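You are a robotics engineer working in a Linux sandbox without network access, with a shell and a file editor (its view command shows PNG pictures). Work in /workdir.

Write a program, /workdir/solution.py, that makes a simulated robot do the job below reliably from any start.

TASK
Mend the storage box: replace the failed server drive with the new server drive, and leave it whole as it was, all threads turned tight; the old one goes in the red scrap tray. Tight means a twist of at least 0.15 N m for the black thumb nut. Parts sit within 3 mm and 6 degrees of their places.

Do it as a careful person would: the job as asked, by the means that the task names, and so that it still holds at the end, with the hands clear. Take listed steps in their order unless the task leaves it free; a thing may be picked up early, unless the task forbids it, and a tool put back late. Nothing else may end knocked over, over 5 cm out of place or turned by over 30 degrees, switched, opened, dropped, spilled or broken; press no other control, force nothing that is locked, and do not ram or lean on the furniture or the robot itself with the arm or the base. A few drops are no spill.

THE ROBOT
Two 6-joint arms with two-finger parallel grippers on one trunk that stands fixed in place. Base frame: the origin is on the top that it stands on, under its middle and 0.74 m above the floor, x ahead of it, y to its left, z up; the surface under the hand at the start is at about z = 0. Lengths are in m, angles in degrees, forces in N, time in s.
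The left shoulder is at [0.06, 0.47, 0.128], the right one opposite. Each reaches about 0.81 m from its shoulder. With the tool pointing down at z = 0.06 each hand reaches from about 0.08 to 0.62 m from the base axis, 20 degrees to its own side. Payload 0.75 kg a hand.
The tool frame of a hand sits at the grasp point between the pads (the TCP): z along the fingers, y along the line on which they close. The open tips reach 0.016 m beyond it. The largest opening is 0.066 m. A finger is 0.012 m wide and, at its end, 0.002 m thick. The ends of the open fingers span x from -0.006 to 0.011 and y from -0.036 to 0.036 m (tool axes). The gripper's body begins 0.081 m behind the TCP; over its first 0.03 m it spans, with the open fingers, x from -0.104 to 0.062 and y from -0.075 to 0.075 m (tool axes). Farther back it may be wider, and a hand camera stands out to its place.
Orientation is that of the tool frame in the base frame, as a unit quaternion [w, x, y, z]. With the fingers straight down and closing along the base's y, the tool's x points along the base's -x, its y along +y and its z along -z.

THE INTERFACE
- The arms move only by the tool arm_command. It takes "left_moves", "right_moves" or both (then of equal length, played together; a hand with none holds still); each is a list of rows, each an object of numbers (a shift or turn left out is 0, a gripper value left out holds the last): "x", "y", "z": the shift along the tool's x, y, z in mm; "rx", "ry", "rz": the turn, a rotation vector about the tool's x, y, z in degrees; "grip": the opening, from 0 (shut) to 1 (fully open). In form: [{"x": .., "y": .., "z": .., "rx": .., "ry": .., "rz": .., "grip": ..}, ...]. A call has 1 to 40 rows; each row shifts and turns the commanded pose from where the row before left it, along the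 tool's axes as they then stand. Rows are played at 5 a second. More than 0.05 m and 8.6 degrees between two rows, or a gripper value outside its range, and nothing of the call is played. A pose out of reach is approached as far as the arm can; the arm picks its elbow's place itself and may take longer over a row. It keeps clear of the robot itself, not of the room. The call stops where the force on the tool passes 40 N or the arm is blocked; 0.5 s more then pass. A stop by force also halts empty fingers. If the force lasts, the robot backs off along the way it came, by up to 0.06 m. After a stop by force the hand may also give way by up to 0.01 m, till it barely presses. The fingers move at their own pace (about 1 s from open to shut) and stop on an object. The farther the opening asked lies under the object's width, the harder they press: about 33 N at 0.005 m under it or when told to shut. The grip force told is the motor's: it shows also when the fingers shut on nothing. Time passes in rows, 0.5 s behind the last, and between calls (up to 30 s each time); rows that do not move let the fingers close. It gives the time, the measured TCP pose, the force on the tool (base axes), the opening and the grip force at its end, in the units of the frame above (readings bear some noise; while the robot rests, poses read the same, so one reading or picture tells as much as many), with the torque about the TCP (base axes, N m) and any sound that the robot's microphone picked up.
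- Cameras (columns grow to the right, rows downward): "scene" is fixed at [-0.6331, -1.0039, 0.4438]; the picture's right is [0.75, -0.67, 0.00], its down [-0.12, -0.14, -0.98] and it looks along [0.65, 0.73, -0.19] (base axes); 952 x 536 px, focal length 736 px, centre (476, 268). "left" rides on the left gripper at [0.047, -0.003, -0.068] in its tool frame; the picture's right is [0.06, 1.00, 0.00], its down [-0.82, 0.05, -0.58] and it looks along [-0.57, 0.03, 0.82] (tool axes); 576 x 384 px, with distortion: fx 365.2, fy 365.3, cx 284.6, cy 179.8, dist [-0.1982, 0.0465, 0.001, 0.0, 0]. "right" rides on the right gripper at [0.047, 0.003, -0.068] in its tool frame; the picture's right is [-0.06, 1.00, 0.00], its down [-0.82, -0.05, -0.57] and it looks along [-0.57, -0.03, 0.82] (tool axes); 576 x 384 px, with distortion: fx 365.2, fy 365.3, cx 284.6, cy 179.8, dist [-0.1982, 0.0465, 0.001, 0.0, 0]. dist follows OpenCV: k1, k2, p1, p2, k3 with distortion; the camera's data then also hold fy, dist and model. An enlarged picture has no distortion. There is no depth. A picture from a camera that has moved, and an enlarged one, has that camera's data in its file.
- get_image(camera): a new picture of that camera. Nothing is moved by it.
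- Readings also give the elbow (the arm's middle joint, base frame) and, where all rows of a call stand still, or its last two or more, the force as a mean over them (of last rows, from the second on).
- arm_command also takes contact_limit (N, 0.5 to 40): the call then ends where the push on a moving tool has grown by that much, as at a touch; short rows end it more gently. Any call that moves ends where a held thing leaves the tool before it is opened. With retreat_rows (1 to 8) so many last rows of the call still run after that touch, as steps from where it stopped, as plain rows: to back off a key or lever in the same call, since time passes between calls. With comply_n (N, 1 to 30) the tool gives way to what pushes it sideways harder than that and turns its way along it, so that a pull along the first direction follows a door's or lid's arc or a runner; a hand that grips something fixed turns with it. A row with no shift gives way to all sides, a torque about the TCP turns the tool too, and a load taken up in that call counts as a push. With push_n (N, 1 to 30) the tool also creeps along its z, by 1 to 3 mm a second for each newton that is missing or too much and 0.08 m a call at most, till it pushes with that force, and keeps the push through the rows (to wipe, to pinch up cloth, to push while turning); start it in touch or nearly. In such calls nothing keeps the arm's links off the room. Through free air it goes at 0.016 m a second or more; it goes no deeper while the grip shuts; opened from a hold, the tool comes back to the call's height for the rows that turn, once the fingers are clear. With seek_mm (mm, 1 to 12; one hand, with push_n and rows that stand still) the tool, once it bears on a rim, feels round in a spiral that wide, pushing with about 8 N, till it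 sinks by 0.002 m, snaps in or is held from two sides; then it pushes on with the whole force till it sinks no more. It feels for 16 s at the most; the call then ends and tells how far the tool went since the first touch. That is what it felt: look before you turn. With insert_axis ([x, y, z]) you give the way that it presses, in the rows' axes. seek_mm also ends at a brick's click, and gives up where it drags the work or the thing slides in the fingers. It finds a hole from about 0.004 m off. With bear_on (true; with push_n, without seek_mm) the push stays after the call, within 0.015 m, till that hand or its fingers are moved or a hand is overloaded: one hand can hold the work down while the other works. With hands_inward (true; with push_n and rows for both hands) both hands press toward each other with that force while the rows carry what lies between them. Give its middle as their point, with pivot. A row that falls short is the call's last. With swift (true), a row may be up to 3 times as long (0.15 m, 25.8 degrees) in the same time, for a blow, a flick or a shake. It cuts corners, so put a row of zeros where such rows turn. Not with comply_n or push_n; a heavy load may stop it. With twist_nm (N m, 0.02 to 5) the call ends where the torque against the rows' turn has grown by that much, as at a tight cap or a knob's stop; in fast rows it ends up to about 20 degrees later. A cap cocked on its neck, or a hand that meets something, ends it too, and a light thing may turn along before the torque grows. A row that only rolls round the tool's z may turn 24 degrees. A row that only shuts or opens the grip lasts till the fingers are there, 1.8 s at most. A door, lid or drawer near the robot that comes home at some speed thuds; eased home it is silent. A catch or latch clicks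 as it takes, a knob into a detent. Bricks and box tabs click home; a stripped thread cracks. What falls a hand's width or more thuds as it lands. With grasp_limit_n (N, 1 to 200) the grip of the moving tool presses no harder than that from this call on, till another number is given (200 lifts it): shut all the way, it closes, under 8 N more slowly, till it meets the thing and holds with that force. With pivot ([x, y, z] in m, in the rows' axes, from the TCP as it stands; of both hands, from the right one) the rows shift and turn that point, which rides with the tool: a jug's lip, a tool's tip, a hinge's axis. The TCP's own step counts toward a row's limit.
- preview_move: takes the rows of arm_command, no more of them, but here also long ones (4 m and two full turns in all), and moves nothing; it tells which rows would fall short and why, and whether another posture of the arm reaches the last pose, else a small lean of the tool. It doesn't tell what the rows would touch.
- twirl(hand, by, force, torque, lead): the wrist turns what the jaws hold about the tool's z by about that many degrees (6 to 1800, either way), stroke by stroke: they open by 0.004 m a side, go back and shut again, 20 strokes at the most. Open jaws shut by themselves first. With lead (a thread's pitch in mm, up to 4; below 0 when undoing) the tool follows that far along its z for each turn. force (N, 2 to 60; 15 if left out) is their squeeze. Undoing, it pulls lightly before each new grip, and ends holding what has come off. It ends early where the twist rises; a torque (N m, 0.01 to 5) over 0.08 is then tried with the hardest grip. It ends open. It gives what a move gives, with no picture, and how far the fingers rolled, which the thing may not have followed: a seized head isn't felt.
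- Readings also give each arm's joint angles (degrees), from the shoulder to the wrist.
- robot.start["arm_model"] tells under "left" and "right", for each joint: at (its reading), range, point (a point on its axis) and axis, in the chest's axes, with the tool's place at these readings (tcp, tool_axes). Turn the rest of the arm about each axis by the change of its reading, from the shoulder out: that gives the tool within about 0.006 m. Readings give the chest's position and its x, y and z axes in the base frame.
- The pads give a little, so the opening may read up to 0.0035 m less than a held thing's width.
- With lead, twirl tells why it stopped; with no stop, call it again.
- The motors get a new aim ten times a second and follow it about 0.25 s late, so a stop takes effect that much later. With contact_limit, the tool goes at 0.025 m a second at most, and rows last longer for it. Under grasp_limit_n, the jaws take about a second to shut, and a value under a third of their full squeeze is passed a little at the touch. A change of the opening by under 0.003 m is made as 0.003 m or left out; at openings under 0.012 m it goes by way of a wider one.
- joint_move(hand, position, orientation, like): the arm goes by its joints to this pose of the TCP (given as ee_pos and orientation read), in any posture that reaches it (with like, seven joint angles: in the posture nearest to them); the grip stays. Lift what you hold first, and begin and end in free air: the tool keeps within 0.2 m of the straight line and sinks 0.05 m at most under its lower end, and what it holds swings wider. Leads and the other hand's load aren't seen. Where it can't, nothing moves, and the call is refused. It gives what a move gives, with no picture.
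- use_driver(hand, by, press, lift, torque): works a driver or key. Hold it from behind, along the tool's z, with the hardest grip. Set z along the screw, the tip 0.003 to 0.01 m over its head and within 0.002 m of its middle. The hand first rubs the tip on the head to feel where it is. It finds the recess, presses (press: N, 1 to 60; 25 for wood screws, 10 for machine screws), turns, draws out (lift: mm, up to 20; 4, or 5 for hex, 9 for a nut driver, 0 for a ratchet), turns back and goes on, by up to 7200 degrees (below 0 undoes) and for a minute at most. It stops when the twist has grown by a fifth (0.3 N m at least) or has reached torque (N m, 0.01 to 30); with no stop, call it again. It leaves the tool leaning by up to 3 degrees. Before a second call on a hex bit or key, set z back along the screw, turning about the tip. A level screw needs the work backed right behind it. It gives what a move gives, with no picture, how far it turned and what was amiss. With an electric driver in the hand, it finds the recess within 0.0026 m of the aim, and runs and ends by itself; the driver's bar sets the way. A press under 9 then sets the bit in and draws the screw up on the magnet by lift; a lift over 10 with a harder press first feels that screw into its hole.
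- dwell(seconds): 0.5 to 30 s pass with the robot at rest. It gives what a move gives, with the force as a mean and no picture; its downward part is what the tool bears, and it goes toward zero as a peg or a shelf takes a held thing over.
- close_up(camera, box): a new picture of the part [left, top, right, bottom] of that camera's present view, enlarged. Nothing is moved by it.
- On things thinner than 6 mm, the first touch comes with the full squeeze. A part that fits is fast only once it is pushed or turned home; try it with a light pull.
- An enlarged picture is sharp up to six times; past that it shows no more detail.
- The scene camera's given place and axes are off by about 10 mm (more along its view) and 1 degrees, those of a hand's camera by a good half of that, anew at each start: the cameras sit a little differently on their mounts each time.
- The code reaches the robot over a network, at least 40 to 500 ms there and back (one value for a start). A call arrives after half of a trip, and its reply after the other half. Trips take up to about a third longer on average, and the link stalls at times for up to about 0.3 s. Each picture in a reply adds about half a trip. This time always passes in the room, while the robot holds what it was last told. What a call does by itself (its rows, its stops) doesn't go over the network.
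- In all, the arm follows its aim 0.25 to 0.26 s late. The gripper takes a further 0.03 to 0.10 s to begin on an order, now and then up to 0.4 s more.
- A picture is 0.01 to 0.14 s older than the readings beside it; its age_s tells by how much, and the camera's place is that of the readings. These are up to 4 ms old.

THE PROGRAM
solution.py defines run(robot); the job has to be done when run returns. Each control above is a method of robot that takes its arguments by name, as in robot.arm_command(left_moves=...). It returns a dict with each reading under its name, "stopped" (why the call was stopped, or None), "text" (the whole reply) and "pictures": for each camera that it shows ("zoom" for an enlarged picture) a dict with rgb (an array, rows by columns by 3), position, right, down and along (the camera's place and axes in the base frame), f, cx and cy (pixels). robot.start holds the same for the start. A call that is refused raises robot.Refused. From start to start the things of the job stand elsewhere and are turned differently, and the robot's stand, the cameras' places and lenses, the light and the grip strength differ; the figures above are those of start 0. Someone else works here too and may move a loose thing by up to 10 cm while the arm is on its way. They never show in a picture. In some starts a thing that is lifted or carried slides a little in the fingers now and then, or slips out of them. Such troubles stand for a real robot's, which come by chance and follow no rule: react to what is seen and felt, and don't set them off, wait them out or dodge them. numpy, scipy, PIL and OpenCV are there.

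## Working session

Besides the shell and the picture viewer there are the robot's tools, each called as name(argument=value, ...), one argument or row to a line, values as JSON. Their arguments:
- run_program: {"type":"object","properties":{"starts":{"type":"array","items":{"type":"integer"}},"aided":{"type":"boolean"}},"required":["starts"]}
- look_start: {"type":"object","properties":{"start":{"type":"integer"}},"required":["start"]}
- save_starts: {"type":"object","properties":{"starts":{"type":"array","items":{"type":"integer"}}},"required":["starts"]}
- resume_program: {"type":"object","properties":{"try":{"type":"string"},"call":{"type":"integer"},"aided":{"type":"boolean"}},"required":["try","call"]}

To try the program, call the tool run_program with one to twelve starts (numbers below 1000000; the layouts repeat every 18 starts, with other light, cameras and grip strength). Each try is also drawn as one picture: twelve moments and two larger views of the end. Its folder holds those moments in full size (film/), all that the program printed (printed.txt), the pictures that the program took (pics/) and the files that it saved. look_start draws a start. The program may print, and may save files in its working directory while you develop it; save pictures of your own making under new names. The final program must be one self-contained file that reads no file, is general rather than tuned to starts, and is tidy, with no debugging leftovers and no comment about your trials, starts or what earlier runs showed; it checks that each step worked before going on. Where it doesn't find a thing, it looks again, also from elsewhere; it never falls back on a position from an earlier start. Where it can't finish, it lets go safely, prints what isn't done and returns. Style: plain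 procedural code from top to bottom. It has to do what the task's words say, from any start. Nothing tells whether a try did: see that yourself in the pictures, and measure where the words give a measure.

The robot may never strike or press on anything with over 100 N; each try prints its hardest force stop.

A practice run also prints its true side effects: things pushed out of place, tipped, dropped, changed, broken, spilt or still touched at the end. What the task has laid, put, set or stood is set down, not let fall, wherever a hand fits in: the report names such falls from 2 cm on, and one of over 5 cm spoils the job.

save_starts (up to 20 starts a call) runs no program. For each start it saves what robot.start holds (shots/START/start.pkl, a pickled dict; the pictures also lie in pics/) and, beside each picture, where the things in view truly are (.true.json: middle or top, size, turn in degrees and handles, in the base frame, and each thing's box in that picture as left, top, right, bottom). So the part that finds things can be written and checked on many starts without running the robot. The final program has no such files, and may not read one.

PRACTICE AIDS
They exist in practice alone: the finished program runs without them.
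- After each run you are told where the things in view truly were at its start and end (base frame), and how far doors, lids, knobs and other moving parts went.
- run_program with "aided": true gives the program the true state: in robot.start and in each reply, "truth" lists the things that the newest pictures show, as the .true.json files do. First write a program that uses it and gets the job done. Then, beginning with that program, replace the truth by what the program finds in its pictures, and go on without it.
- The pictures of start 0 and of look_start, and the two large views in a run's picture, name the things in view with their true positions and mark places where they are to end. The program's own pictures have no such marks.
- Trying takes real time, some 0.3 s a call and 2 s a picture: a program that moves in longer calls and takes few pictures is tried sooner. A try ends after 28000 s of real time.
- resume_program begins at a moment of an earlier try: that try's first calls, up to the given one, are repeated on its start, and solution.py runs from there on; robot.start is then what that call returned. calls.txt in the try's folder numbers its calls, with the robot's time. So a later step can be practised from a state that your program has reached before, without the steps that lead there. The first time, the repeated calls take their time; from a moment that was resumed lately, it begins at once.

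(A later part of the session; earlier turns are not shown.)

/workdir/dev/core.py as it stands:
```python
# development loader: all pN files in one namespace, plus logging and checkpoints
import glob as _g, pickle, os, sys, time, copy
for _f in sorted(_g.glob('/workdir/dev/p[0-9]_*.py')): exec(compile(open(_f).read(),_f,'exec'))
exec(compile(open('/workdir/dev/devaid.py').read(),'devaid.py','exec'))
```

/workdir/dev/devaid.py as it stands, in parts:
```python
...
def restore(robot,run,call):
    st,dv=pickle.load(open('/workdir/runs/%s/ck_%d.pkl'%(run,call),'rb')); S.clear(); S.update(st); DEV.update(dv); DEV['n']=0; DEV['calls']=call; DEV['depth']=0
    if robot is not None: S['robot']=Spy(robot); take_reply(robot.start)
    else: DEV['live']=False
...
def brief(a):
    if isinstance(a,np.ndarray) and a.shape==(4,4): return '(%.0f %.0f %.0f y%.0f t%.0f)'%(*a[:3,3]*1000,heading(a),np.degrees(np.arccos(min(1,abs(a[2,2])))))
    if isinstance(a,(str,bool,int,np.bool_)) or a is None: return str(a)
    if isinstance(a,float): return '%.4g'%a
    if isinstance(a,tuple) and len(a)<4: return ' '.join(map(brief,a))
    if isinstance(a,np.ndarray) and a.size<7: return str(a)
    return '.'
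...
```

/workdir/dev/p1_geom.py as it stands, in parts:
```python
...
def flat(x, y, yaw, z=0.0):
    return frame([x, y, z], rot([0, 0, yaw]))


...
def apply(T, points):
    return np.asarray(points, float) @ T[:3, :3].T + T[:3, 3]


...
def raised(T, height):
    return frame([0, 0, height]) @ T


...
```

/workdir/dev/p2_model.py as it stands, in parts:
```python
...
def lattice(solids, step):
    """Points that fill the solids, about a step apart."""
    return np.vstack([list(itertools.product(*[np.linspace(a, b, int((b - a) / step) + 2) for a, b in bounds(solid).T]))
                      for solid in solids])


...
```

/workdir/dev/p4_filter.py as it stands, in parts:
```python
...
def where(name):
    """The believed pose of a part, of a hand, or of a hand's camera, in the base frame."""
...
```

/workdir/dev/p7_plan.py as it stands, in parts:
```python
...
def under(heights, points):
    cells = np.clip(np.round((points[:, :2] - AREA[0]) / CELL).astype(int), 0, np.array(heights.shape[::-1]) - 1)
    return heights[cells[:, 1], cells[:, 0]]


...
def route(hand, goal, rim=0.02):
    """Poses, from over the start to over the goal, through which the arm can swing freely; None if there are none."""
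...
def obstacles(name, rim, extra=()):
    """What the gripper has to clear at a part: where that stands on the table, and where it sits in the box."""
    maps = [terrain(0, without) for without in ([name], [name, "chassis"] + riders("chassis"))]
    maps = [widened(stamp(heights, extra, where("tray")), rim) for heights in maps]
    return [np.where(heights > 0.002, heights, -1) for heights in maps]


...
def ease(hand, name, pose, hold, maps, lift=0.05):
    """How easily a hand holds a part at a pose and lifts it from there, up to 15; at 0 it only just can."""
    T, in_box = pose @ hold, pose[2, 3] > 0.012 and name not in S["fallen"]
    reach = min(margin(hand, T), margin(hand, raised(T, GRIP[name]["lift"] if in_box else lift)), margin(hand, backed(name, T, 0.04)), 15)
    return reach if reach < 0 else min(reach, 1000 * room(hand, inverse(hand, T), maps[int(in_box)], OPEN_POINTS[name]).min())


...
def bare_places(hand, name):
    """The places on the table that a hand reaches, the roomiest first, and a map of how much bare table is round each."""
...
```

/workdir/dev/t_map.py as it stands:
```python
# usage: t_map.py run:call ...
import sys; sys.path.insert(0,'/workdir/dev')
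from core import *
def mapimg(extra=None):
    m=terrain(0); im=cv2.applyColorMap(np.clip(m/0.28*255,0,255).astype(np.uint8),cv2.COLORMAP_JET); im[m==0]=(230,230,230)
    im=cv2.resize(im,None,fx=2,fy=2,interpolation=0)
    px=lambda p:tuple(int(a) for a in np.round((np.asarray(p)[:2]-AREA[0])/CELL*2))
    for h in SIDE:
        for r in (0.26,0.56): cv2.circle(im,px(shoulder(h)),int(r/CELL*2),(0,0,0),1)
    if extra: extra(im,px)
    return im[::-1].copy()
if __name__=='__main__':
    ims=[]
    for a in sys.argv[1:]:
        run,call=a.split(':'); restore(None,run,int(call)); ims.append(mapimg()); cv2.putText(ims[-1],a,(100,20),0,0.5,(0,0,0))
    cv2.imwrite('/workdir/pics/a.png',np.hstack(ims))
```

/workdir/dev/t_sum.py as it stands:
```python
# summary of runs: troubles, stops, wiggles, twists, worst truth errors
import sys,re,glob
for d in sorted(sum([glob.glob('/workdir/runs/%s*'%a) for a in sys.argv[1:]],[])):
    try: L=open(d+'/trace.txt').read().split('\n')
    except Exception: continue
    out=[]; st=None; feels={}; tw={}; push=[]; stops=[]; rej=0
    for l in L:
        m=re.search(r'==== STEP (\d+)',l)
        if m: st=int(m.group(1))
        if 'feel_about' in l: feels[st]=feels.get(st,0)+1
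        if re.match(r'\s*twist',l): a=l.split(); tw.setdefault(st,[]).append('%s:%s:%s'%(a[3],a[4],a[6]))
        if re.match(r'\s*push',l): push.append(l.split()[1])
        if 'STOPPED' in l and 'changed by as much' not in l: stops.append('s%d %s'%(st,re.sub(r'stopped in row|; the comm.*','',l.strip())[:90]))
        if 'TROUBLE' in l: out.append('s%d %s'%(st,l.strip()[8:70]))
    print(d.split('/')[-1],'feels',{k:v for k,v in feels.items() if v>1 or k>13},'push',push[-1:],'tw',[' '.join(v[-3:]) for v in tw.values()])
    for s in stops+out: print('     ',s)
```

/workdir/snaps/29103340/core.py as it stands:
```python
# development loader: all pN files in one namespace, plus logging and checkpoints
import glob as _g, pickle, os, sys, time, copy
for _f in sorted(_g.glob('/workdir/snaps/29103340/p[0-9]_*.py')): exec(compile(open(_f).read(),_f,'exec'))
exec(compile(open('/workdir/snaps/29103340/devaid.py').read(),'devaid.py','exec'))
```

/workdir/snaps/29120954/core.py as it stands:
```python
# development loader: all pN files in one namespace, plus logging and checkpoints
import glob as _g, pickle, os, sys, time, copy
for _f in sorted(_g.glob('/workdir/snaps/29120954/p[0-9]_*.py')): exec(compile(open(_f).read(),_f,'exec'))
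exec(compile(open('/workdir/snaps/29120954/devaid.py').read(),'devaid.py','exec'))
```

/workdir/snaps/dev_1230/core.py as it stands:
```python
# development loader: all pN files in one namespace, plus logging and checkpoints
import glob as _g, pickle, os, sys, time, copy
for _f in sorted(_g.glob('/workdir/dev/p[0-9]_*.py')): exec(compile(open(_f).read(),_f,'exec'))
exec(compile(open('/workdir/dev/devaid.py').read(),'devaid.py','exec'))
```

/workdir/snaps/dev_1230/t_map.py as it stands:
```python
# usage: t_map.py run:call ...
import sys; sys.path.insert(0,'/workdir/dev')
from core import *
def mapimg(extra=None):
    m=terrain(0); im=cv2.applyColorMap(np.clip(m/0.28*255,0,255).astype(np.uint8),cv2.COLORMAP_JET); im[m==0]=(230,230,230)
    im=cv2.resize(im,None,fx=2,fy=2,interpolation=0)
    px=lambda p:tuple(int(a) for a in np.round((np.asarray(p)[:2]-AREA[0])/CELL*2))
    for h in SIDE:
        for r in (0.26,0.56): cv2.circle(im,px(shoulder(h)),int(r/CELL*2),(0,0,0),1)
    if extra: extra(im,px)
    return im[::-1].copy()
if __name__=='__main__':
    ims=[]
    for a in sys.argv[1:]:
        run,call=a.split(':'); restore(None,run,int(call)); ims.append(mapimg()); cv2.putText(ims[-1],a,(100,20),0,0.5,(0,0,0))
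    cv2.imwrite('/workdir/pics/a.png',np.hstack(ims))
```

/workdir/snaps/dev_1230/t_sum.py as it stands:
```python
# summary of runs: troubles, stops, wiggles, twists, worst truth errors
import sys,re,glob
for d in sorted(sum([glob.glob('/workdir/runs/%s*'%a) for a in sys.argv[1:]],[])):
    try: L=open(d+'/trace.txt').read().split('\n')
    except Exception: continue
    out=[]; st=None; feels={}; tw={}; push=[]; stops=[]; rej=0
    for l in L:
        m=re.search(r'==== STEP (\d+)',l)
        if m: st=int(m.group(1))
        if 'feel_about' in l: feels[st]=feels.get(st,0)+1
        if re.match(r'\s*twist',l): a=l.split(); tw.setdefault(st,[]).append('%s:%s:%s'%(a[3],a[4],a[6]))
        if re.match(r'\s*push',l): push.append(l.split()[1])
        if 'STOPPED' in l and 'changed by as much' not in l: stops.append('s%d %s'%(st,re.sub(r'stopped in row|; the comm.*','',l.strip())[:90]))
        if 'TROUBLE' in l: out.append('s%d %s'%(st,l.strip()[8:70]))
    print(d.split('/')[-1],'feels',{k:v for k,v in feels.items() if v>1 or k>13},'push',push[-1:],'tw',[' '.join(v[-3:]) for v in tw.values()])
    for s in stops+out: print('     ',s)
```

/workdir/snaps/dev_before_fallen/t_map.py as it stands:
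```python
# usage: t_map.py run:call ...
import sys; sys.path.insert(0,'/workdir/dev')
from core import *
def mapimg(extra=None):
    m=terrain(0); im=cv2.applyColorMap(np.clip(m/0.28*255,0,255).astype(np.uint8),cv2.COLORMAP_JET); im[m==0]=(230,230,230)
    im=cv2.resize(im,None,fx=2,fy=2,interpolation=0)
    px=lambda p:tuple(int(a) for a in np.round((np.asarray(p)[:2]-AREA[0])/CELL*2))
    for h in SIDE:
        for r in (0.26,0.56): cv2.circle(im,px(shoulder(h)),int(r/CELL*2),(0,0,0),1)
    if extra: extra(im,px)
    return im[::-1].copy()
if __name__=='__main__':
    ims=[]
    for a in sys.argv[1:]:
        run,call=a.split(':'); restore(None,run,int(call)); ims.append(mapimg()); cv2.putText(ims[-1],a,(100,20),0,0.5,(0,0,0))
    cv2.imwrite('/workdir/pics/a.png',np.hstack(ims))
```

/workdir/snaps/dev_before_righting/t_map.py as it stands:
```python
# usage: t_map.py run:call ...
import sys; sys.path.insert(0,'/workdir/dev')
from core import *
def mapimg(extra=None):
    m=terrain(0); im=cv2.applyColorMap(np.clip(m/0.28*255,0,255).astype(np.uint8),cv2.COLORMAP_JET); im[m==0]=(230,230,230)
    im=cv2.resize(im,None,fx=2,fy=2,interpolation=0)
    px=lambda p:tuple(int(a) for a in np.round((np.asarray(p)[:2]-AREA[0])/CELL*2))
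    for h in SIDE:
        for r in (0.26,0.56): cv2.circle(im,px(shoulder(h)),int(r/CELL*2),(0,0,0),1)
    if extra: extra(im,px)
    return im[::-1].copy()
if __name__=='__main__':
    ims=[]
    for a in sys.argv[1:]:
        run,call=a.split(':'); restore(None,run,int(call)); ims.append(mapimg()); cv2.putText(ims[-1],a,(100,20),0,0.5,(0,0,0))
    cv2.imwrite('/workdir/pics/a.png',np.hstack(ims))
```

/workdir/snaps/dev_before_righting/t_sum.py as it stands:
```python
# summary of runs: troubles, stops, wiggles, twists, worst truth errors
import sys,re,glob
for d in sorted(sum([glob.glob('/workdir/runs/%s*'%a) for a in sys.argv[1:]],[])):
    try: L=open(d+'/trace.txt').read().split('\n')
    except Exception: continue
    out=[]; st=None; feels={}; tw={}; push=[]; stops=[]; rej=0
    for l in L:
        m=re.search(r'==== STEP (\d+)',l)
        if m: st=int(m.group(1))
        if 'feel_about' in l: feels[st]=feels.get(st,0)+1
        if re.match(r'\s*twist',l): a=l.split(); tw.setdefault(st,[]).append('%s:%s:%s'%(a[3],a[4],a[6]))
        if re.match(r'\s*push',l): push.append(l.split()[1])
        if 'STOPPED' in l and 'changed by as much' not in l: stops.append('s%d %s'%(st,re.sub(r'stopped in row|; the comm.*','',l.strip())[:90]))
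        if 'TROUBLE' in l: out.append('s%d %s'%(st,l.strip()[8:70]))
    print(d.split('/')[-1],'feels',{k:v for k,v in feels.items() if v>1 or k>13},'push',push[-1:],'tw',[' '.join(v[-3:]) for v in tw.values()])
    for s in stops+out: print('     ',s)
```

run_program(
  starts=[57,66,67,68,8,17,54,82,84,64],
  aided=true,
)

```text
start 57: the program ran to its end; ended at 1240 s after 591 calls; force stops 0; side effects: none; picture: runs/053_start57/film.png
truly, at the start (base frame, m): storage box chassis middle [0.113, 0.199, 0.079], turned -82.0 degrees; storage box hood middle [0.113, 0.199, 0.125], turned -82.0 degrees; new server drive middle [0.258, -0.045, 0.054], turned -90.0 degrees; black thumb nut middle [0.1, 0.288, 0.158], turned -82.0 degrees; black thumb nut middle [0.125, 0.11, 0.158], turned -82.0 degrees; scrap tray top [0.33, 0.337, 0.004], turned -89.0 degrees; red scrap tray middle [0.33, 0.337, 0.018], turned -89.0 degrees; leaflet middle [0.461, -0.166, 0.133], turned -75.0 degrees
truly, at the end (base frame, m): storage box chassis middle [0.113, 0.199, 0.079], turned -82.0 degrees; storage box hood middle [0.112, 0.199, 0.125], turned -82.0 degrees; black thumb nut middle [0.264, 0.333, 0.012], turned 141.0 degrees; black thumb nut middle [0.367, 0.556, 0.008], turned 68.0 degrees; failed server drive middle [0.326, 0.335, 0.054], turned -90.0 degrees; scrap tray top [0.33, 0.337, 0.004], turned -89.0 degrees; red scrap tray middle [0.33, 0.337, 0.018], turned -89.0 degrees; leaflet middle [0.461, -0.166, 0.133], turned -75.0 degrees
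step 2 #155 Trouble: the left nut has slipped out of the fingers
[p48 ok t0/0 e9] step 14 #569 Trouble: the left nut is out of reach
step 14 #573 Trouble: the left nut is out of reach
step 14 #577 Trouble: the left nut is out of reach
step 14 #581 Trouble: the left nut is out of reach
step 14 #585 Trouble: the left nut is out of reach
step 14 #589 Trouble: the left nut is out of reach
Not done: tightening the left nut, tightening the right nut, drawing back the hands

start 66: the program ran to its end; ended at 1672 s after 787 calls; force stops 0; side effects: none; picture: runs/053_start66/film.png
truly, at the start (base frame, m): storage box chassis middle [0.183, -0.048, 0.079], turned -67.0 degrees; storage box hood middle [0.183, -0.048, 0.125], turned -67.0 degrees; new server drive middle [0.258, -0.245, 0.054], turned -90.0 degrees; black thumb nut middle [0.148, 0.035, 0.158], turned -67.0 degrees; black thumb nut middle [0.218, -0.131, 0.158], turned -67.0 degrees; scrap tray top [0.293, 0.245, 0.004], turned -90.0 degrees; red scrap tray middle [0.293, 0.245, 0.018], turned -90.0 degrees; leaflet middle [0.509, -0.315, 0.133], turned -98.0 degrees
truly, at the end (base frame, m): storage box chassis middle [0.183, -0.048, 0.079], turned -67.0 degrees; storage box hood middle [0.182, -0.048, 0.125], turned -67.0 degrees; black thumb nut middle [0.148, 0.035, 0.158], turned -29.0 degrees; black thumb nut middle [0.218, -0.131, 0.158], turned -150.0 degrees; failed server drive middle [0.295, 0.245, 0.054], turned -89.0 degrees; leaflet middle [0.509, -0.315, 0.133], turned -98.0 degrees; red scrap tray middle [0.293, 0.245, 0.018], turned -90.0 degrees
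The box is mended.

start 67: the program ran to its end; ended at 1399 s after 770 calls; force stops 0; side effects: none; picture: runs/053_start67/film.png
truly, at the start (base frame, m): storage box chassis middle [0.279, -0.038, 0.079], turned -116.0 degrees; storage box hood middle [0.279, -0.038, 0.125], turned -116.0 degrees; new server drive middle [0.208, -0.195, 0.054], turned -90.0 degrees; black thumb nut middle [0.318, 0.043, 0.158], turned -116.0 degrees; black thumb nut middle [0.24, -0.119, 0.158], turned -116.0 degrees; scrap tray top [0.265, 0.187, 0.004], turned 82.0 degrees; red scrap tray middle [0.265, 0.187, 0.018], turned 82.0 degrees; leaflet middle [0.589, -0.172, 0.133], turned -86.0 degrees
truly, at the end (base frame, m): storage box chassis middle [0.279, -0.037, 0.079], turned -116.0 degrees; storage box hood middle [0.278, -0.037, 0.125], turned -116.0 degrees; black thumb nut middle [0.318, 0.044, 0.158], turned -82.0 degrees; black thumb nut middle [0.239, -0.118, 0.158], turned 159.0 degrees; failed server drive middle [0.267, 0.184, 0.054], turned -99.0 degrees; scrap tray top [0.266, 0.186, 0.004], turned 81.0 degrees; red scrap tray middle [0.266, 0.186, 0.018], turned 81.0 degrees
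The box is mended.

start 68: the program ran to its end; ended at 1630 s after 796 calls; force stops 0; side effects: none; picture: runs/053_start68/film.png
truly, at the start (base frame, m): storage box chassis middle [0.278, -0.048, 0.079], turned -98.0 degrees; storage box hood middle [0.278, -0.048, 0.125], turned -98.0 degrees; new server drive middle [0.158, -0.195, 0.054], turned -90.0 degrees; black thumb nut middle [0.291, 0.041, 0.158], turned -98.0 degrees; black thumb nut middle [0.266, -0.137, 0.158], turned -98.0 degrees; scrap tray top [0.237, 0.192, 0.004], turned 2.0 degrees; red scrap tray middle [0.237, 0.192, 0.018], turned 2.0 degrees; leaflet middle [0.548, -0.227, 0.133], turned -106.0 degrees
truly, at the end (base frame, m): storage box chassis middle [0.277, -0.048, 0.079], turned -98.0 degrees; storage box hood middle [0.276, -0.049, 0.125], turned -98.0 degrees; black thumb nut middle [0.289, 0.041, 0.158], turned -18.0 degrees; black thumb nut middle [0.265, -0.137, 0.158], turned 171.0 degrees; failed server drive middle [0.222, 0.155, 0.054], turned 2.0 degrees; scrap tray top [0.237, 0.193, 0.004], turned 2.0 degrees; red scrap tray middle [0.237, 0.193, 0.018], turned 2.0 degrees; leaflet middle [0.548, -0.227, 0.133], turned -106.0 degrees
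The box is mended.

start 8: the program ran to its end; ended at 1494 s after 790 calls; force stops 0; side effects: none; picture: runs/053_start8/film.png
truly, at the start (base frame, m): storage box chassis middle [0.248, -0.067, 0.079], turned -63.0 degrees; storage box hood middle [0.248, -0.067, 0.125], turned -63.0 degrees; new server drive middle [0.258, -0.245, 0.054], turned -90.0 degrees; black thumb nut middle [0.207, 0.013, 0.158], turned -63.0 degrees; black thumb nut middle [0.289, -0.147, 0.158], turned -63.0 degrees; scrap tray top [0.293, 0.245, 0.004], turned -90.0 degrees; red scrap tray middle [0.293, 0.245, 0.018], turned -90.0 degrees; leaflet middle [0.612, -0.269, 0.133], turned -81.0 degrees
truly, at the end (base frame, m): storage box chassis middle [0.247, -0.067, 0.079], turned -64.0 degrees; storage box hood middle [0.247, -0.067, 0.125], turned -64.0 degrees; black thumb nut middle [0.207, 0.014, 0.158], turned -2.0 degrees; black thumb nut middle [0.287, -0.147, 0.159], turned -140.0 degrees; failed server drive middle [0.296, 0.245, 0.054], turned -90.0 degrees; scrap tray top [0.293, 0.245, 0.004], turned -90.0 degrees; red scrap tray middle [0.293, 0.245, 0.018], turned -90.0 degrees
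The box is mended.

start 17: the program ran to its end; ended at 1728 s after 759 calls; force stops 0; side effects: none; picture: runs/053_start17/film.png
truly, at the start (base frame, m): storage box chassis middle [0.193, -0.048, 0.079], turned -111.0 degrees; storage box hood middle [0.193, -0.048, 0.125], turned -111.0 degrees; new server drive middle [0.108, -0.245, 0.054], turned -90.0 degrees; black thumb nut middle [0.225, 0.036, 0.158], turned -111.0 degrees; black thumb nut middle [0.161, -0.132, 0.158], turned -111.0 degrees; scrap tray top [0.143, 0.245, 0.004], turned -90.0 degrees; leaflet middle [0.453, -0.325, 0.133], turned -99.0 degrees; red scrap tray middle [0.143, 0.245, 0.018], turned -90.0 degrees
truly, at the end (base frame, m): storage box chassis middle [0.192, -0.048, 0.079], turned -110.0 degrees; storage box hood middle [0.191, -0.047, 0.125], turned -110.0 degrees; black thumb nut middle [0.223, 0.037, 0.158], turned -77.0 degrees; black thumb nut middle [0.161, -0.132, 0.159], turned 109.0 degrees; failed server drive middle [0.143, 0.244, 0.054], turned -45.0 degrees; scrap tray top [0.143, 0.245, 0.004], turned -90.0 degrees; leaflet middle [0.453, -0.325, 0.133], turned -99.0 degrees; red scrap tray middle [0.143, 0.245, 0.018], turned -90.0 degrees
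The box is mended.

start 54: the program ran to its end; ended at 1537 s after 765 calls; force stops 0; side effects: none; picture: runs/053_start54/film.png
truly, at the start (base frame, m): storage box chassis middle [0.154, 0.017, 0.079], turned -76.0 degrees; storage box hood middle [0.154, 0.017, 0.125], turned -76.0 degrees; new server drive middle [0.158, -0.245, 0.054], turned -90.0 degrees; black thumb nut middle [0.132, 0.105, 0.158], turned -76.0 degrees; black thumb nut middle [0.176, -0.07, 0.158], turned -76.0 degrees; red scrap tray middle [0.193, 0.245, 0.018], turned -90.0 degrees; leaflet middle [0.457, -0.28, 0.133], turned -93.0 degrees
truly, at the end (base frame, m): storage box chassis middle [0.154, 0.018, 0.079], turned -76.0 degrees; storage box hood middle [0.153, 0.018, 0.125], turned -76.0 degrees; black thumb nut middle [0.132, 0.105, 0.158], turned -103.0 degrees; black thumb nut middle [0.177, -0.07, 0.159], turned -165.0 degrees; failed server drive middle [0.188, 0.245, 0.054], turned -90.0 degrees; scrap tray top [0.193, 0.245, 0.004], turned -90.0 degrees; leaflet middle [0.457, -0.28, 0.133], turned -93.0 degrees; red scrap tray middle [0.193, 0.245, 0.018], turned -90.0 degrees
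The box is mended.

start 82: the program ran to its end; ended at 1443 s after 763 calls; force stops 0; side effects: none; picture: runs/053_start82/film.png
truly, at the start (base frame, m): storage box chassis middle [0.186, -0.027, 0.079], turned -88.0 degrees; storage box hood middle [0.186, -0.027, 0.125], turned -88.0 degrees; new server drive middle [0.108, -0.295, 0.054], turned -90.0 degrees; black thumb nut middle [0.182, 0.063, 0.158], turned -88.0 degrees; black thumb nut middle [0.19, -0.117, 0.158], turned -88.0 degrees; red scrap tray middle [0.143, 0.195, 0.018], turned -90.0 degrees; leaflet middle [0.316, -0.486, 0.133], turned -84.0 degrees
truly, at the end (base frame, m): storage box chassis middle [0.185, -0.028, 0.079], turned -88.0 degrees; storage box hood middle [0.185, -0.028, 0.125], turned -88.0 degrees; black thumb nut middle [0.182, 0.062, 0.158], turned -48.0 degrees; black thumb nut middle [0.189, -0.117, 0.159], turned -154.0 degrees; failed server drive middle [0.143, 0.194, 0.054], turned -90.0 degrees; leaflet middle [0.316, -0.486, 0.133], turned -84.0 degrees; red scrap tray middle [0.143, 0.195, 0.018], turned -90.0 degrees
step 12 #457 Trouble: the bridge isn't where it was
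The box is mended.

start 84: the program ran to its end; ended at 1590 s after 808 calls; force stops 0; side effects: none; picture: runs/053_start84/film.png
truly, at the start (base frame, m): storage box chassis middle [0.183, -0.048, 0.079], turned -67.0 degrees; storage box hood middle [0.183, -0.048, 0.125], turned -67.0 degrees; new server drive middle [0.258, -0.245, 0.054], turned -90.0 degrees; black thumb nut middle [0.148, 0.035, 0.158], turned -67.0 degrees; black thumb nut middle [0.218, -0.131, 0.158], turned -67.0 degrees; scrap tray top [0.293, 0.245, 0.004], turned -90.0 degrees; red scrap tray middle [0.293, 0.245, 0.018], turned -90.0 degrees; leaflet middle [0.509, -0.315, 0.133], turned -98.0 degrees
truly, at the end (base frame, m): storage box chassis middle [0.183, -0.049, 0.079], turned -67.0 degrees; storage box hood middle [0.183, -0.049, 0.125], turned -67.0 degrees; black thumb nut middle [0.148, 0.034, 0.158], turned -9.0 degrees; black thumb nut middle [0.219, -0.131, 0.158], turned -179.0 degrees; failed server drive middle [0.293, 0.244, 0.054], turned -90.0 degrees; scrap tray top [0.293, 0.245, 0.004], turned -90.0 degrees; leaflet middle [0.509, -0.315, 0.133], turned -98.0 degrees; red scrap tray middle [0.293, 0.245, 0.018], turned -90.0 degrees
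The box is mended.

start 64: the program ran to its end; ended at 695 s after 305 calls; force stops 0; side effects: wj nas fans is still touched; picture: runs/053_start64/film.png
truly, at the start (base frame, m): storage box chassis middle [0.186, -0.027, 0.079], turned -88.0 degrees; storage box hood middle [0.186, -0.027, 0.125], turned -88.0 degrees; new server drive middle [0.108, -0.295, 0.054], turned -90.0 degrees; black thumb nut middle [0.182, 0.063, 0.158], turned -88.0 degrees; black thumb nut middle [0.19, -0.117, 0.158], turned -88.0 degrees; scrap tray top [0.143, 0.195, 0.004], turned -90.0 degrees; red scrap tray middle [0.143, 0.195, 0.018], turned -90.0 degrees; leaflet middle [0.316, -0.486, 0.133], turned -84.0 degrees
truly, at the end (base frame, m): storage box chassis middle [0.186, -0.027, 0.079], turned -88.0 degrees; orange clamp bar middle [0.186, -0.027, 0.123], turned -88.0 degrees; fan bridge middle [0.185, -0.027, 0.179], turned -88.0 degrees; storage box hood middle [0.401, 0.364, 0.056], turned 2.0 degrees; server drive middle [0.183, 0.027, 0.066], turned -88.0 degrees; server drive middle [0.185, -0.009, 0.066], turned -88.0 degrees; new server drive middle [0.108, -0.295, 0.054], turned -90.0 degrees; server drive middle [0.188, -0.081, 0.066], turned -88.0 degrees; black thumb nut middle [0.403, 0.201, 0.008], turned 69.0 degrees; black thumb nut middle [0.348, -0.02, 0.008], turned -65.0 degrees; failed server drive middle [0.186, -0.045, 0.066], turned -88.0 degrees; scrap tray top [0.143, 0.195, 0.004], turned -90.0 degrees; red scrap tray middle [0.143, 0.195, 0.018], turned -90.0 degrees
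step 6 #304 Trouble: there is no free spot for the bridge
Trouble: there is no free spot for the bridge
Trouble: there is no free spot for the bridge
Trouble: there is no free spot for the bridge
Trouble: there is no free spot for the bridge
Trouble: there is no free spot for the bridge
Trouble: there is no free spot for the bridge
Trouble: there is no free spot for the bridge
Trouble: there is no free spot for the bridge
Trouble: there is no free spot for the bridge
Trouble: there is no free spot for the bridge
Trouble: there is no free spot for the bridge
Not done: taking off the fan bridge, taking off the clamp bar, finding the failed drive, scrapping the failed drive, fitting the new drive, putting on the clamp bar, putting on the fan bridge, putting on the hood, tightening the left nut, tightening the right nut, drawing back the hands
```

```bash
cd /workdir/dev; export OMP_NUM_THREADS=1 OPENBLAS_NUM_THREADS=1; python3 t_sum.py 053 | cut -c1-200 | grep -v "no free spot\|out of reach"; grep -n "choose_grasp\|free_spot\|CHECKPOINT" ../runs/053_start64/trace.txt | cut -c1-150; ls ../runs/053_start64/ck* ../runs/043_start64/ck* | xargs -n1 basename | tr '\n' ' '; grep -n "free_spot" ../runs/043_start64/trace.txt ../runs/053_start82/trace.txt| cut -c1-150; python3 t_map.py 053_start64:304 053_start82:457 053_start57:569
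```

```text
053_start17 feels {} push ['18'] tw ['6:270:0.24 6:280:0.26 6:290:0.31', '7:30:0.21 7:40:0.22 7:50:0.24']
053_start54 feels {} push ['12'] tw ['7:60:0.34 7:70:0.30 7:80:0.29', '6:30:0.21 6:40:0.07 7:10:0.27']
053_start57 feels {11: 2} push ['24'] tw []
      s2 [155 STOPPED]  17 (left hand): the held thing left the tool
      s2 the left nut has slipped out of the fingers
053_start64 feels {} push [] tw []
053_start66 feels {} push ['24'] tw ['6:250:0.25 6:260:0.28 6:270:0.33', '6:30:0.20 6:40:0.24 6:50:0.25']
053_start67 feels {} push ['18'] tw ['6:280:0.30 6:290:0.36 6:300:0.31', '6:60:0.21 6:70:0.25 6:80:0.33']
053_start68 feels {} push ['24'] tw ['6:270:0.28 6:280:0.24 6:290:0.28', '6:40:0.20 6:50:0.07 7:10:-0.02']
053_start8 feels {} push ['24'] tw ['6:300:0.35 7:10:0.10 7:20:0.30', '7:30:0.14 7:40:-0.01 8:10:0.21']
053_start82 feels {} push ['24'] tw ['6:280:0.10 7:10:0.32 7:20:0.31', '6:20:0.09 6:30:0.18 6:40:0.24']
      s12 the bridge isn't where it was
053_start84 feels {} push ['12'] tw ['7:10:0.17 7:20:0.30 7:30:0.26', '6:40:0.19 6:50:0.23 6:60:0.29']
9: CHECKPOINT call 13
77: CHECKPOINT call 77
79: = choose_grasp left nut (184 64 151 y-88 t0) -> left (0 0 20 y180 t0) (184 64 151 y-88 t0)  #77
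84: = choose_grasp left nut (183 64 151 y-87 t0) -> left (0 0 20 y180 t0) (183 64 151 y-87 t0)  #80
146: = free_spot left left nut -> (410 200 0 y0 t0)  #154
160: CHECKPOINT call 163
162: = choose_grasp right nut (197 -118 151 y-86 t0) -> right (0 0 20 y180 t0) (197 -118 151 y-86 t0)  #163
169: = choose_grasp right nut (191 -115 151 y-87 t0) -> right (0 0 20 y-150 t0) (191 -115 151 y-87 t0)  #168
232: = free_spot right right nut -> (350 -20 0 y0 t0)  #241
246: CHECKPOINT call 251
249:  = choose_grasp hood (188 -26 68 y-87 t0) -> right (0 0 103 y-0 t0) (188 -26 68 y-87 t0)  #251
254:  = choose_grasp hood (189 -25 68 y-88 t0) -> left (-2 0 103 y180 t10) (189 -25 68 y-88 t0)  #254
275: = free_spot left hood -> (370 360 0 y0 t0)  #267
297: CHECKPOINT call 286
301:  = choose_grasp bridge (188 -27 131 y-88 t0) -> right (0 0 20 y-0 t0) (188 -27 131 y-88 t0)  #286
310:  = choose_grasp bridge (188 -27 131 y-88 t0) -> right (0 0 20 y-0 t0) (188 -27 131 y-88 t0)  #293
ck_13.pkl ck_173.pkl ck_258.pkl ck_284.pkl ck_309.pkl ck_332.pkl ck_346.pkl ck_384.pkl ck_424.pkl ck_466.pkl ck_504.pkl ck_539.pkl ck_647.pkl ck_762.pkl ck_766.pkl ck_78.pkl ck_13.pkl ck_163.pkl ck_251.pkl ck_286.pkl ck_305.pkl ck_77.pkl ../runs/043_start64/trace.txt:156: = free_spot left left nut -> (410 200 0 y0 t0)  #164
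../runs/043_start64/trace.txt:239: = free_spot right right nut -> (410 -120 0 y0 t0)  #247
../runs/043_start64/trace.txt:281: = free_spot right hood -> (530 -320 0 y90 t0)  #273
../runs/043_start64/trace.txt:325: = free_spot left bridge -> (350 360 0 y0 t0)  #299
../runs/043_start64/trace.txt:368: = free_spot left bar -> (470 520 0 y0 t0)  #322
../runs/053_start82/trace.txt:173: = free_spot left left nut -> (410 200 0 y0 t0)  #159
../runs/053_start82/trace.txt:257: = free_spot right right nut -> (70 -740 0 y0 t0)  #248
../runs/053_start82/trace.txt:304: = free_spot right hood -> (410 -120 0 y0 t0)  #274
../runs/053_start82/trace.txt:349: = free_spot left bridge -> (350 360 0 y0 t0)  #300
../runs/053_start82/trace.txt:391: = free_spot left bar -> (470 520 0 y0 t0)  #324Traceback (most recent call last):
  File "/workdir/dev/t_map.py", line 15, in <module>
    run,call=a.split(':'); restore(None,run,int(call)); ims.append(mapimg()); cv2.putText(ims[-1],a,(100,20),0,0.5,(0,0,0))
                           ~~~~~~~^^^^^^^^^^^^^^^^^^^^
  File "devaid.py", line 34, in restore
    st,dv=pickle.load(open('/workdir/runs/%s/ck_%d.pkl'%(run,call),'rb')); S.clear(); S.update(st); DEV.update(dv); DEV['n']=0; DEV['calls']=call; DEV['depth']=0
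                      ~~~~^^^^^^^^^^^^^^^^^^^^^^^^^^^^^^^^^^^^^^^^^^^^^^
FileNotFoundError: [Errno 2] No such file or directory: '/workdir/runs/053_start64/ck_304.pkl'
```

```bash
cd /workdir/dev; export OMP_NUM_THREADS=1 OPENBLAS_NUM_THREADS=1; ls ../runs/053_start57/ck* | xargs -n1 basename | tr '\n' ' '; grep "twist" ../runs/053_start68/trace.txt | tail -14;  grep "twist" ../runs/053_start8/trace.txt | tail -22; python3 t_map.py 053_start64:305 043_start64:284 053_start57:570
```

```text
ck_13.pkl ck_156.pkl ck_174.pkl ck_266.pkl ck_293.pkl ck_319.pkl ck_342.pkl ck_352.pkl ck_389.pkl ck_431.pkl ck_481.pkl ck_523.pkl ck_561.pkl ck_570.pkl ck_574.pkl ck_578.pkl ck_582.pkl ck_586.pkl ck_590.pkl ck_77.pkl  twist right nut 5 230 0.19 0.09 w 0.0213
 twist right nut 5 240 0.20 0.11 w 0.0213
 twist right nut 5 250 0.22 0.13 w 0.0213
 twist right nut 5 260 0.21 0.12 w 0.0213
 twist right nut 5 270 0.20 0.10 w 0.0213
 twist right nut 5 280 0.27 0.17 w 0.0213
 twist right nut 5 290 0.30 0.20 w 0.0213
 twist right nut 5 300 0.33 0.23 w 0.0213
 twist right nut 6 10 0.33 0.23 w 0.0227
 twist right nut 6 20 0.31 0.21 w 0.0227
 twist right nut 6 30 0.34 0.25 w 0.0227
 twist right nut 6 40 0.30 0.20 w 0.0227
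 twist right nut 6 50 0.17 0.07 w 0.0222
 twist right nut 7 10 0.08 -0.02 w 0.0215
 twist right nut 5 120 0.13 0.04 w 0.0226
 twist right nut 5 150 0.13 0.05 w 0.0224
 twist right nut 5 180 0.17 0.08 w 0.0213
 twist right nut 5 190 0.15 0.06 w 0.0213
 twist right nut 5 200 0.17 0.08 w 0.0213
 twist right nut 5 210 0.14 0.05 w 0.0213
 twist right nut 5 220 0.13 0.05 w 0.0213
 twist right nut 5 230 0.15 0.07 w 0.0213
 twist right nut 5 240 0.18 0.10 w 0.0213
 twist right nut 5 250 0.21 0.12 w 0.0213
 twist right nut 5 260 0.26 0.17 w 0.0213
 twist right nut 5 270 0.29 0.20 w 0.0213
 twist right nut 5 280 0.29 0.20 w 0.0213
 twist right nut 5 290 0.30 0.21 w 0.0213
 twist right nut 5 300 0.32 0.23 w 0.0213
 twist right nut 6 10 0.31 0.22 w 0.0229
 twist right nut 6 20 0.11 0.03 w 0.0226
 twist right nut 7 10 0.31 0.22 w 0.0226
 twist right nut 7 20 0.25 0.16 w 0.0226
 twist right nut 7 30 0.22 0.14 w 0.0229
 twist right nut 7 40 0.08 -0.01 w 0.0226
 twist right nut 8 10 0.30 0.21 w 0.0213
```

View /workdir/pics/a.png

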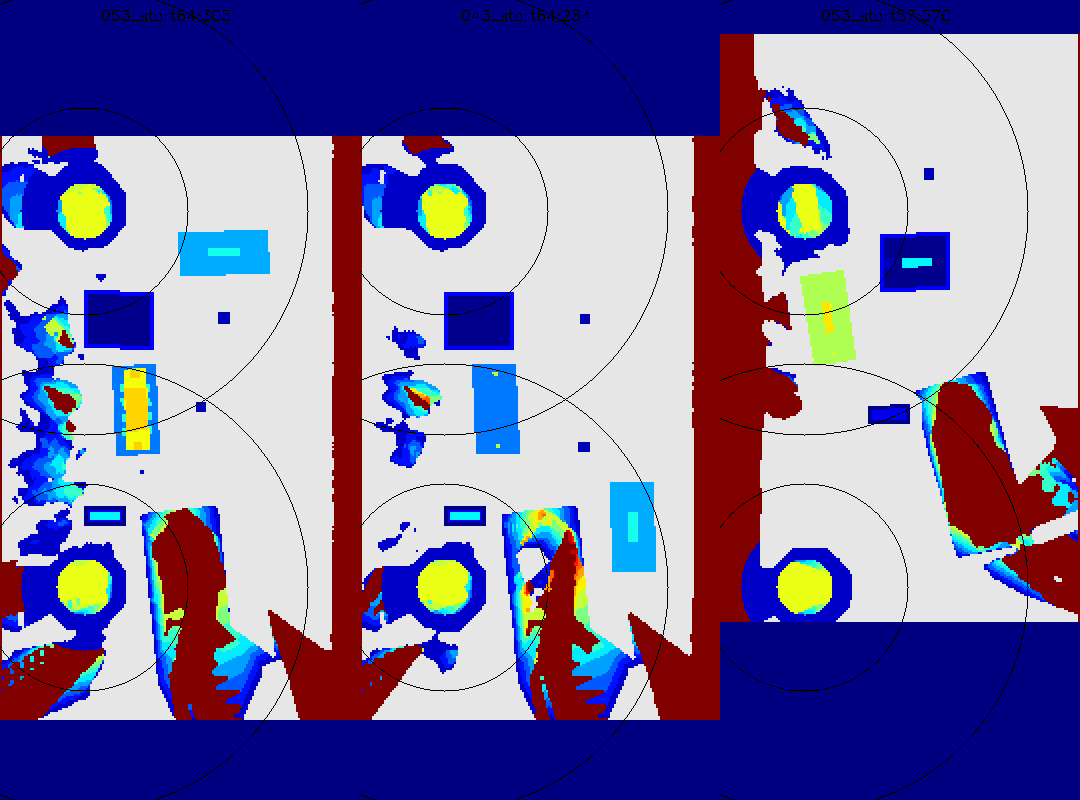

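```bash
cd /workdir/dev; export OMP_NUM_THREADS=1 OPENBLAS_NUM_THREADS=1; cat > x1.py <<'E'
from core import *
import time
restore(None,'053_start64',305)
hand,name='right','bridge'
hold, corners = inv(where(name)) @ where(hand), lattice(MODEL[name], 0.02)
places, space = bare_places(hand, name); print(len(places),len(bare_places('left',name)[0]))
for rim, least in ((0.05, 10), (0.035, 6), (0.02, 2)):
    t0=time.time(); maps = obstacles(name, 0.01 + rim / 2, FULL_TRAY); a=b=0; good=[]
    for place, yaw in itertools.product(places[under(space, places) > rim], range(0, 360, 30)):
        pose = flat(*place[:2], yaw); a+=1
        if under(space, apply(pose, corners)).min() > rim:
            b+=1
            if ease(hand, name, pose, hold, maps, 0.12) > least: good.append(pose)
    print(rim,a,b,len(good),[brief(g) for g in good[:4]],'%.0fs'%(time.time()-t0))
    for g in good[:3]: t0=time.time(); print('  route',bool(route(hand, raised(g, 0.04) @ hold)),'%.0fs'%(time.time()-t0))
E
python3 x1.py; cat t_plan.py | head -60; ls maps | head -40 | tr '\n' ' '
```

```text
349 355
0.05 2544 442 0 [] 0s
0.035 3468 684 0 [] 0s
0.02 4188 1084 0 [] 0s
# offline: kinematic walk through the job on all layouts; usage t_plan.py [layouts]
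import sys; sys.path.insert(0,'/workdir/dev')
from core import *
import core, glob
from t_map import mapimg
from multiprocessing import Pool
RUNS={0:'033_start0',1:'033_start1',2:'037_start20',3:'036_start3',4:'033_start4',5:'033_start5',6:'037_start6',7:'036_start7',8:'036_start8',9:'037_start9',10:'036_start10',
 11:'037_start11',12:'037_start12',13:'037_start13',14:'037_start14',15:'037_start15',16:'037_start16',17:'037_start17'}
def setup(k):
    run=RUNS[k]; cks=sorted(int(f.split('_')[-1][:-4]) for f in glob.glob('/workdir/runs/%s/ck_*'%run)); restore(None,run,cks[1])
    S.setdefault('running',{}); S.setdefault('barred',[])
    f='/workdir/dev/maps/%d.npy'%k
    if os.path.exists(f): S['heights']=np.load(f)
    else:
        pics=[]
        for n in range(5,29):
            p=pickle.load(open('/workdir/runs/%s/pic%03d.pkl'%(run,n),'rb'))[0]; p['rgb']=cv2.imdecode(p.pop('png'),1)
            note_joints(p['hand'],p['q']); p['eye']=inv(where(p['hand']+' camera')); S[p['hand']]['width']=0.066; mask_picture(p); pics.append(p)
        S['heights']=survey_heights(pics,{"chassis": 0.04, "tray": 0.02, "holder": 0.03}); np.save(f,S['heights'])
    for h in SIDE: at(h,rest_pose(h))
def at(h,T): S[h]['q']=readings_for(h,T)
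def grab(hand,name,hold,lift):
    T=raised(where(name)@hold,lift); at(hand,T); put(name,inv(hold),FIXED,hand)
def drop(hand,name,pose,owner=None):
    put(name,pose,FIXED,owner); at(hand,rest_pose(hand))
def way(hand,name,pose,log):
    if not route(hand,carrying(name,pose)): log.append('NOWAY '+name)
def kfetch(name,goals,log):
    for k in range(2):
        lift=GRIP[name]['lift'] if S['parts'][name]['owner'] else 0.04
        c=choose_grasp(name,where(name),goals)
        if c: grab(c[0],name,c[1],lift); return c[0],c[2]
        c=choose_grasp(name,where(name))
        if not c: break
        grab(c[0],name,c[1],lift); p=free_spot(c[0],name,goals); drop(c[0],name,p); log.append('relay '+name+brief(p))
    raise Trouble(name+' out of reach')
def robust(name,rng,n=24):
    p0=where(name); space=terrain(0.003,[name]); pts=lattice(MODEL[name],0.01); ok=[]
    for _ in range(400):
        a,r=rng.uniform(0,6.283),rng.uniform(0.04,0.1); p=frame([r*np.cos(a),r*np.sin(a),0])@p0
        if under(space,apply(p,pts)).max()>0: continue
        put(name,p,FIXED); ok.append(bool(choose_grasp(name,p)))
        if '-v' in sys.argv and not ok[-1]:
            mg=max(min(margin(h,p@w),margin(h,raised(p@w,.05))) for h in SIDE for w,_ in holds(name,True)); print('   ',name,brief(p0),'->',brief(p),'r %.2f'%min(np.linalg.norm(p[:2,3]-shoulder(h)[:2]) for h in SIDE),'margin %.0f'%mg)
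        if len(ok)>=n: break
    put(name,p0,FIXED); return np.mean(ok) if ok else 1
def walk(arg):
    k,bay=arg; setup(k); log=[]; rb={}; rng=np.random.default_rng(1); im=None; t=time.time(); hands=''
    try:
        for name in NUTS+('hood','bridge','bar'):
            if name=='bridge': uncover('bridge','bar',*BAYS)
            hand,_=kfetch(name,(),log); hands+=hand[0]; drop(hand,name,free_spot(hand,name))
        b=BAYS[bay]; del S['parts'][b]; S['seat']['old drive']=S['seat']['new drive']=S['seat'][b]; put('old drive',S['seat'][b],SEATED,'chassis')
        hand,spot=kfetch('old drive',tray_spots(),log); way(hand,'old drive',raised(spot,.05),log); drop(hand,'old drive',spot); hands+=' '+hand[0]
        im=mapimg(); cv2.putText(im,str(k),(20,30),0,1,(255,255,255),2)
        for name in ('new drive','bar','bridge','hood')+NUTS:
            if name!='new drive' and ROB: t0=time.time(); rb[name]=robust(name,rng); t+=time.time()-t0
            hand,g=kfetch(name,[seat_of(name)@flat(0,0,y) for y in (range(0,360,60) if name in NUTS else [0])],log); hands+=hand[0]
            way(hand,name,raised(g,GRIP[name]['lift']),log); drop(hand,name,S['seat'][name],'chassis')
    except Trouble as e: log.append('FAIL '+str(e))
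0.npy 1.npy 10.npy 11.npy 12.npy 13.npy 14.npy 15.npy 16.npy 17.npy 2.npy 3.npy 4.npy 5.npy 6.npy 7.npy 8.npy 9.npy 
```

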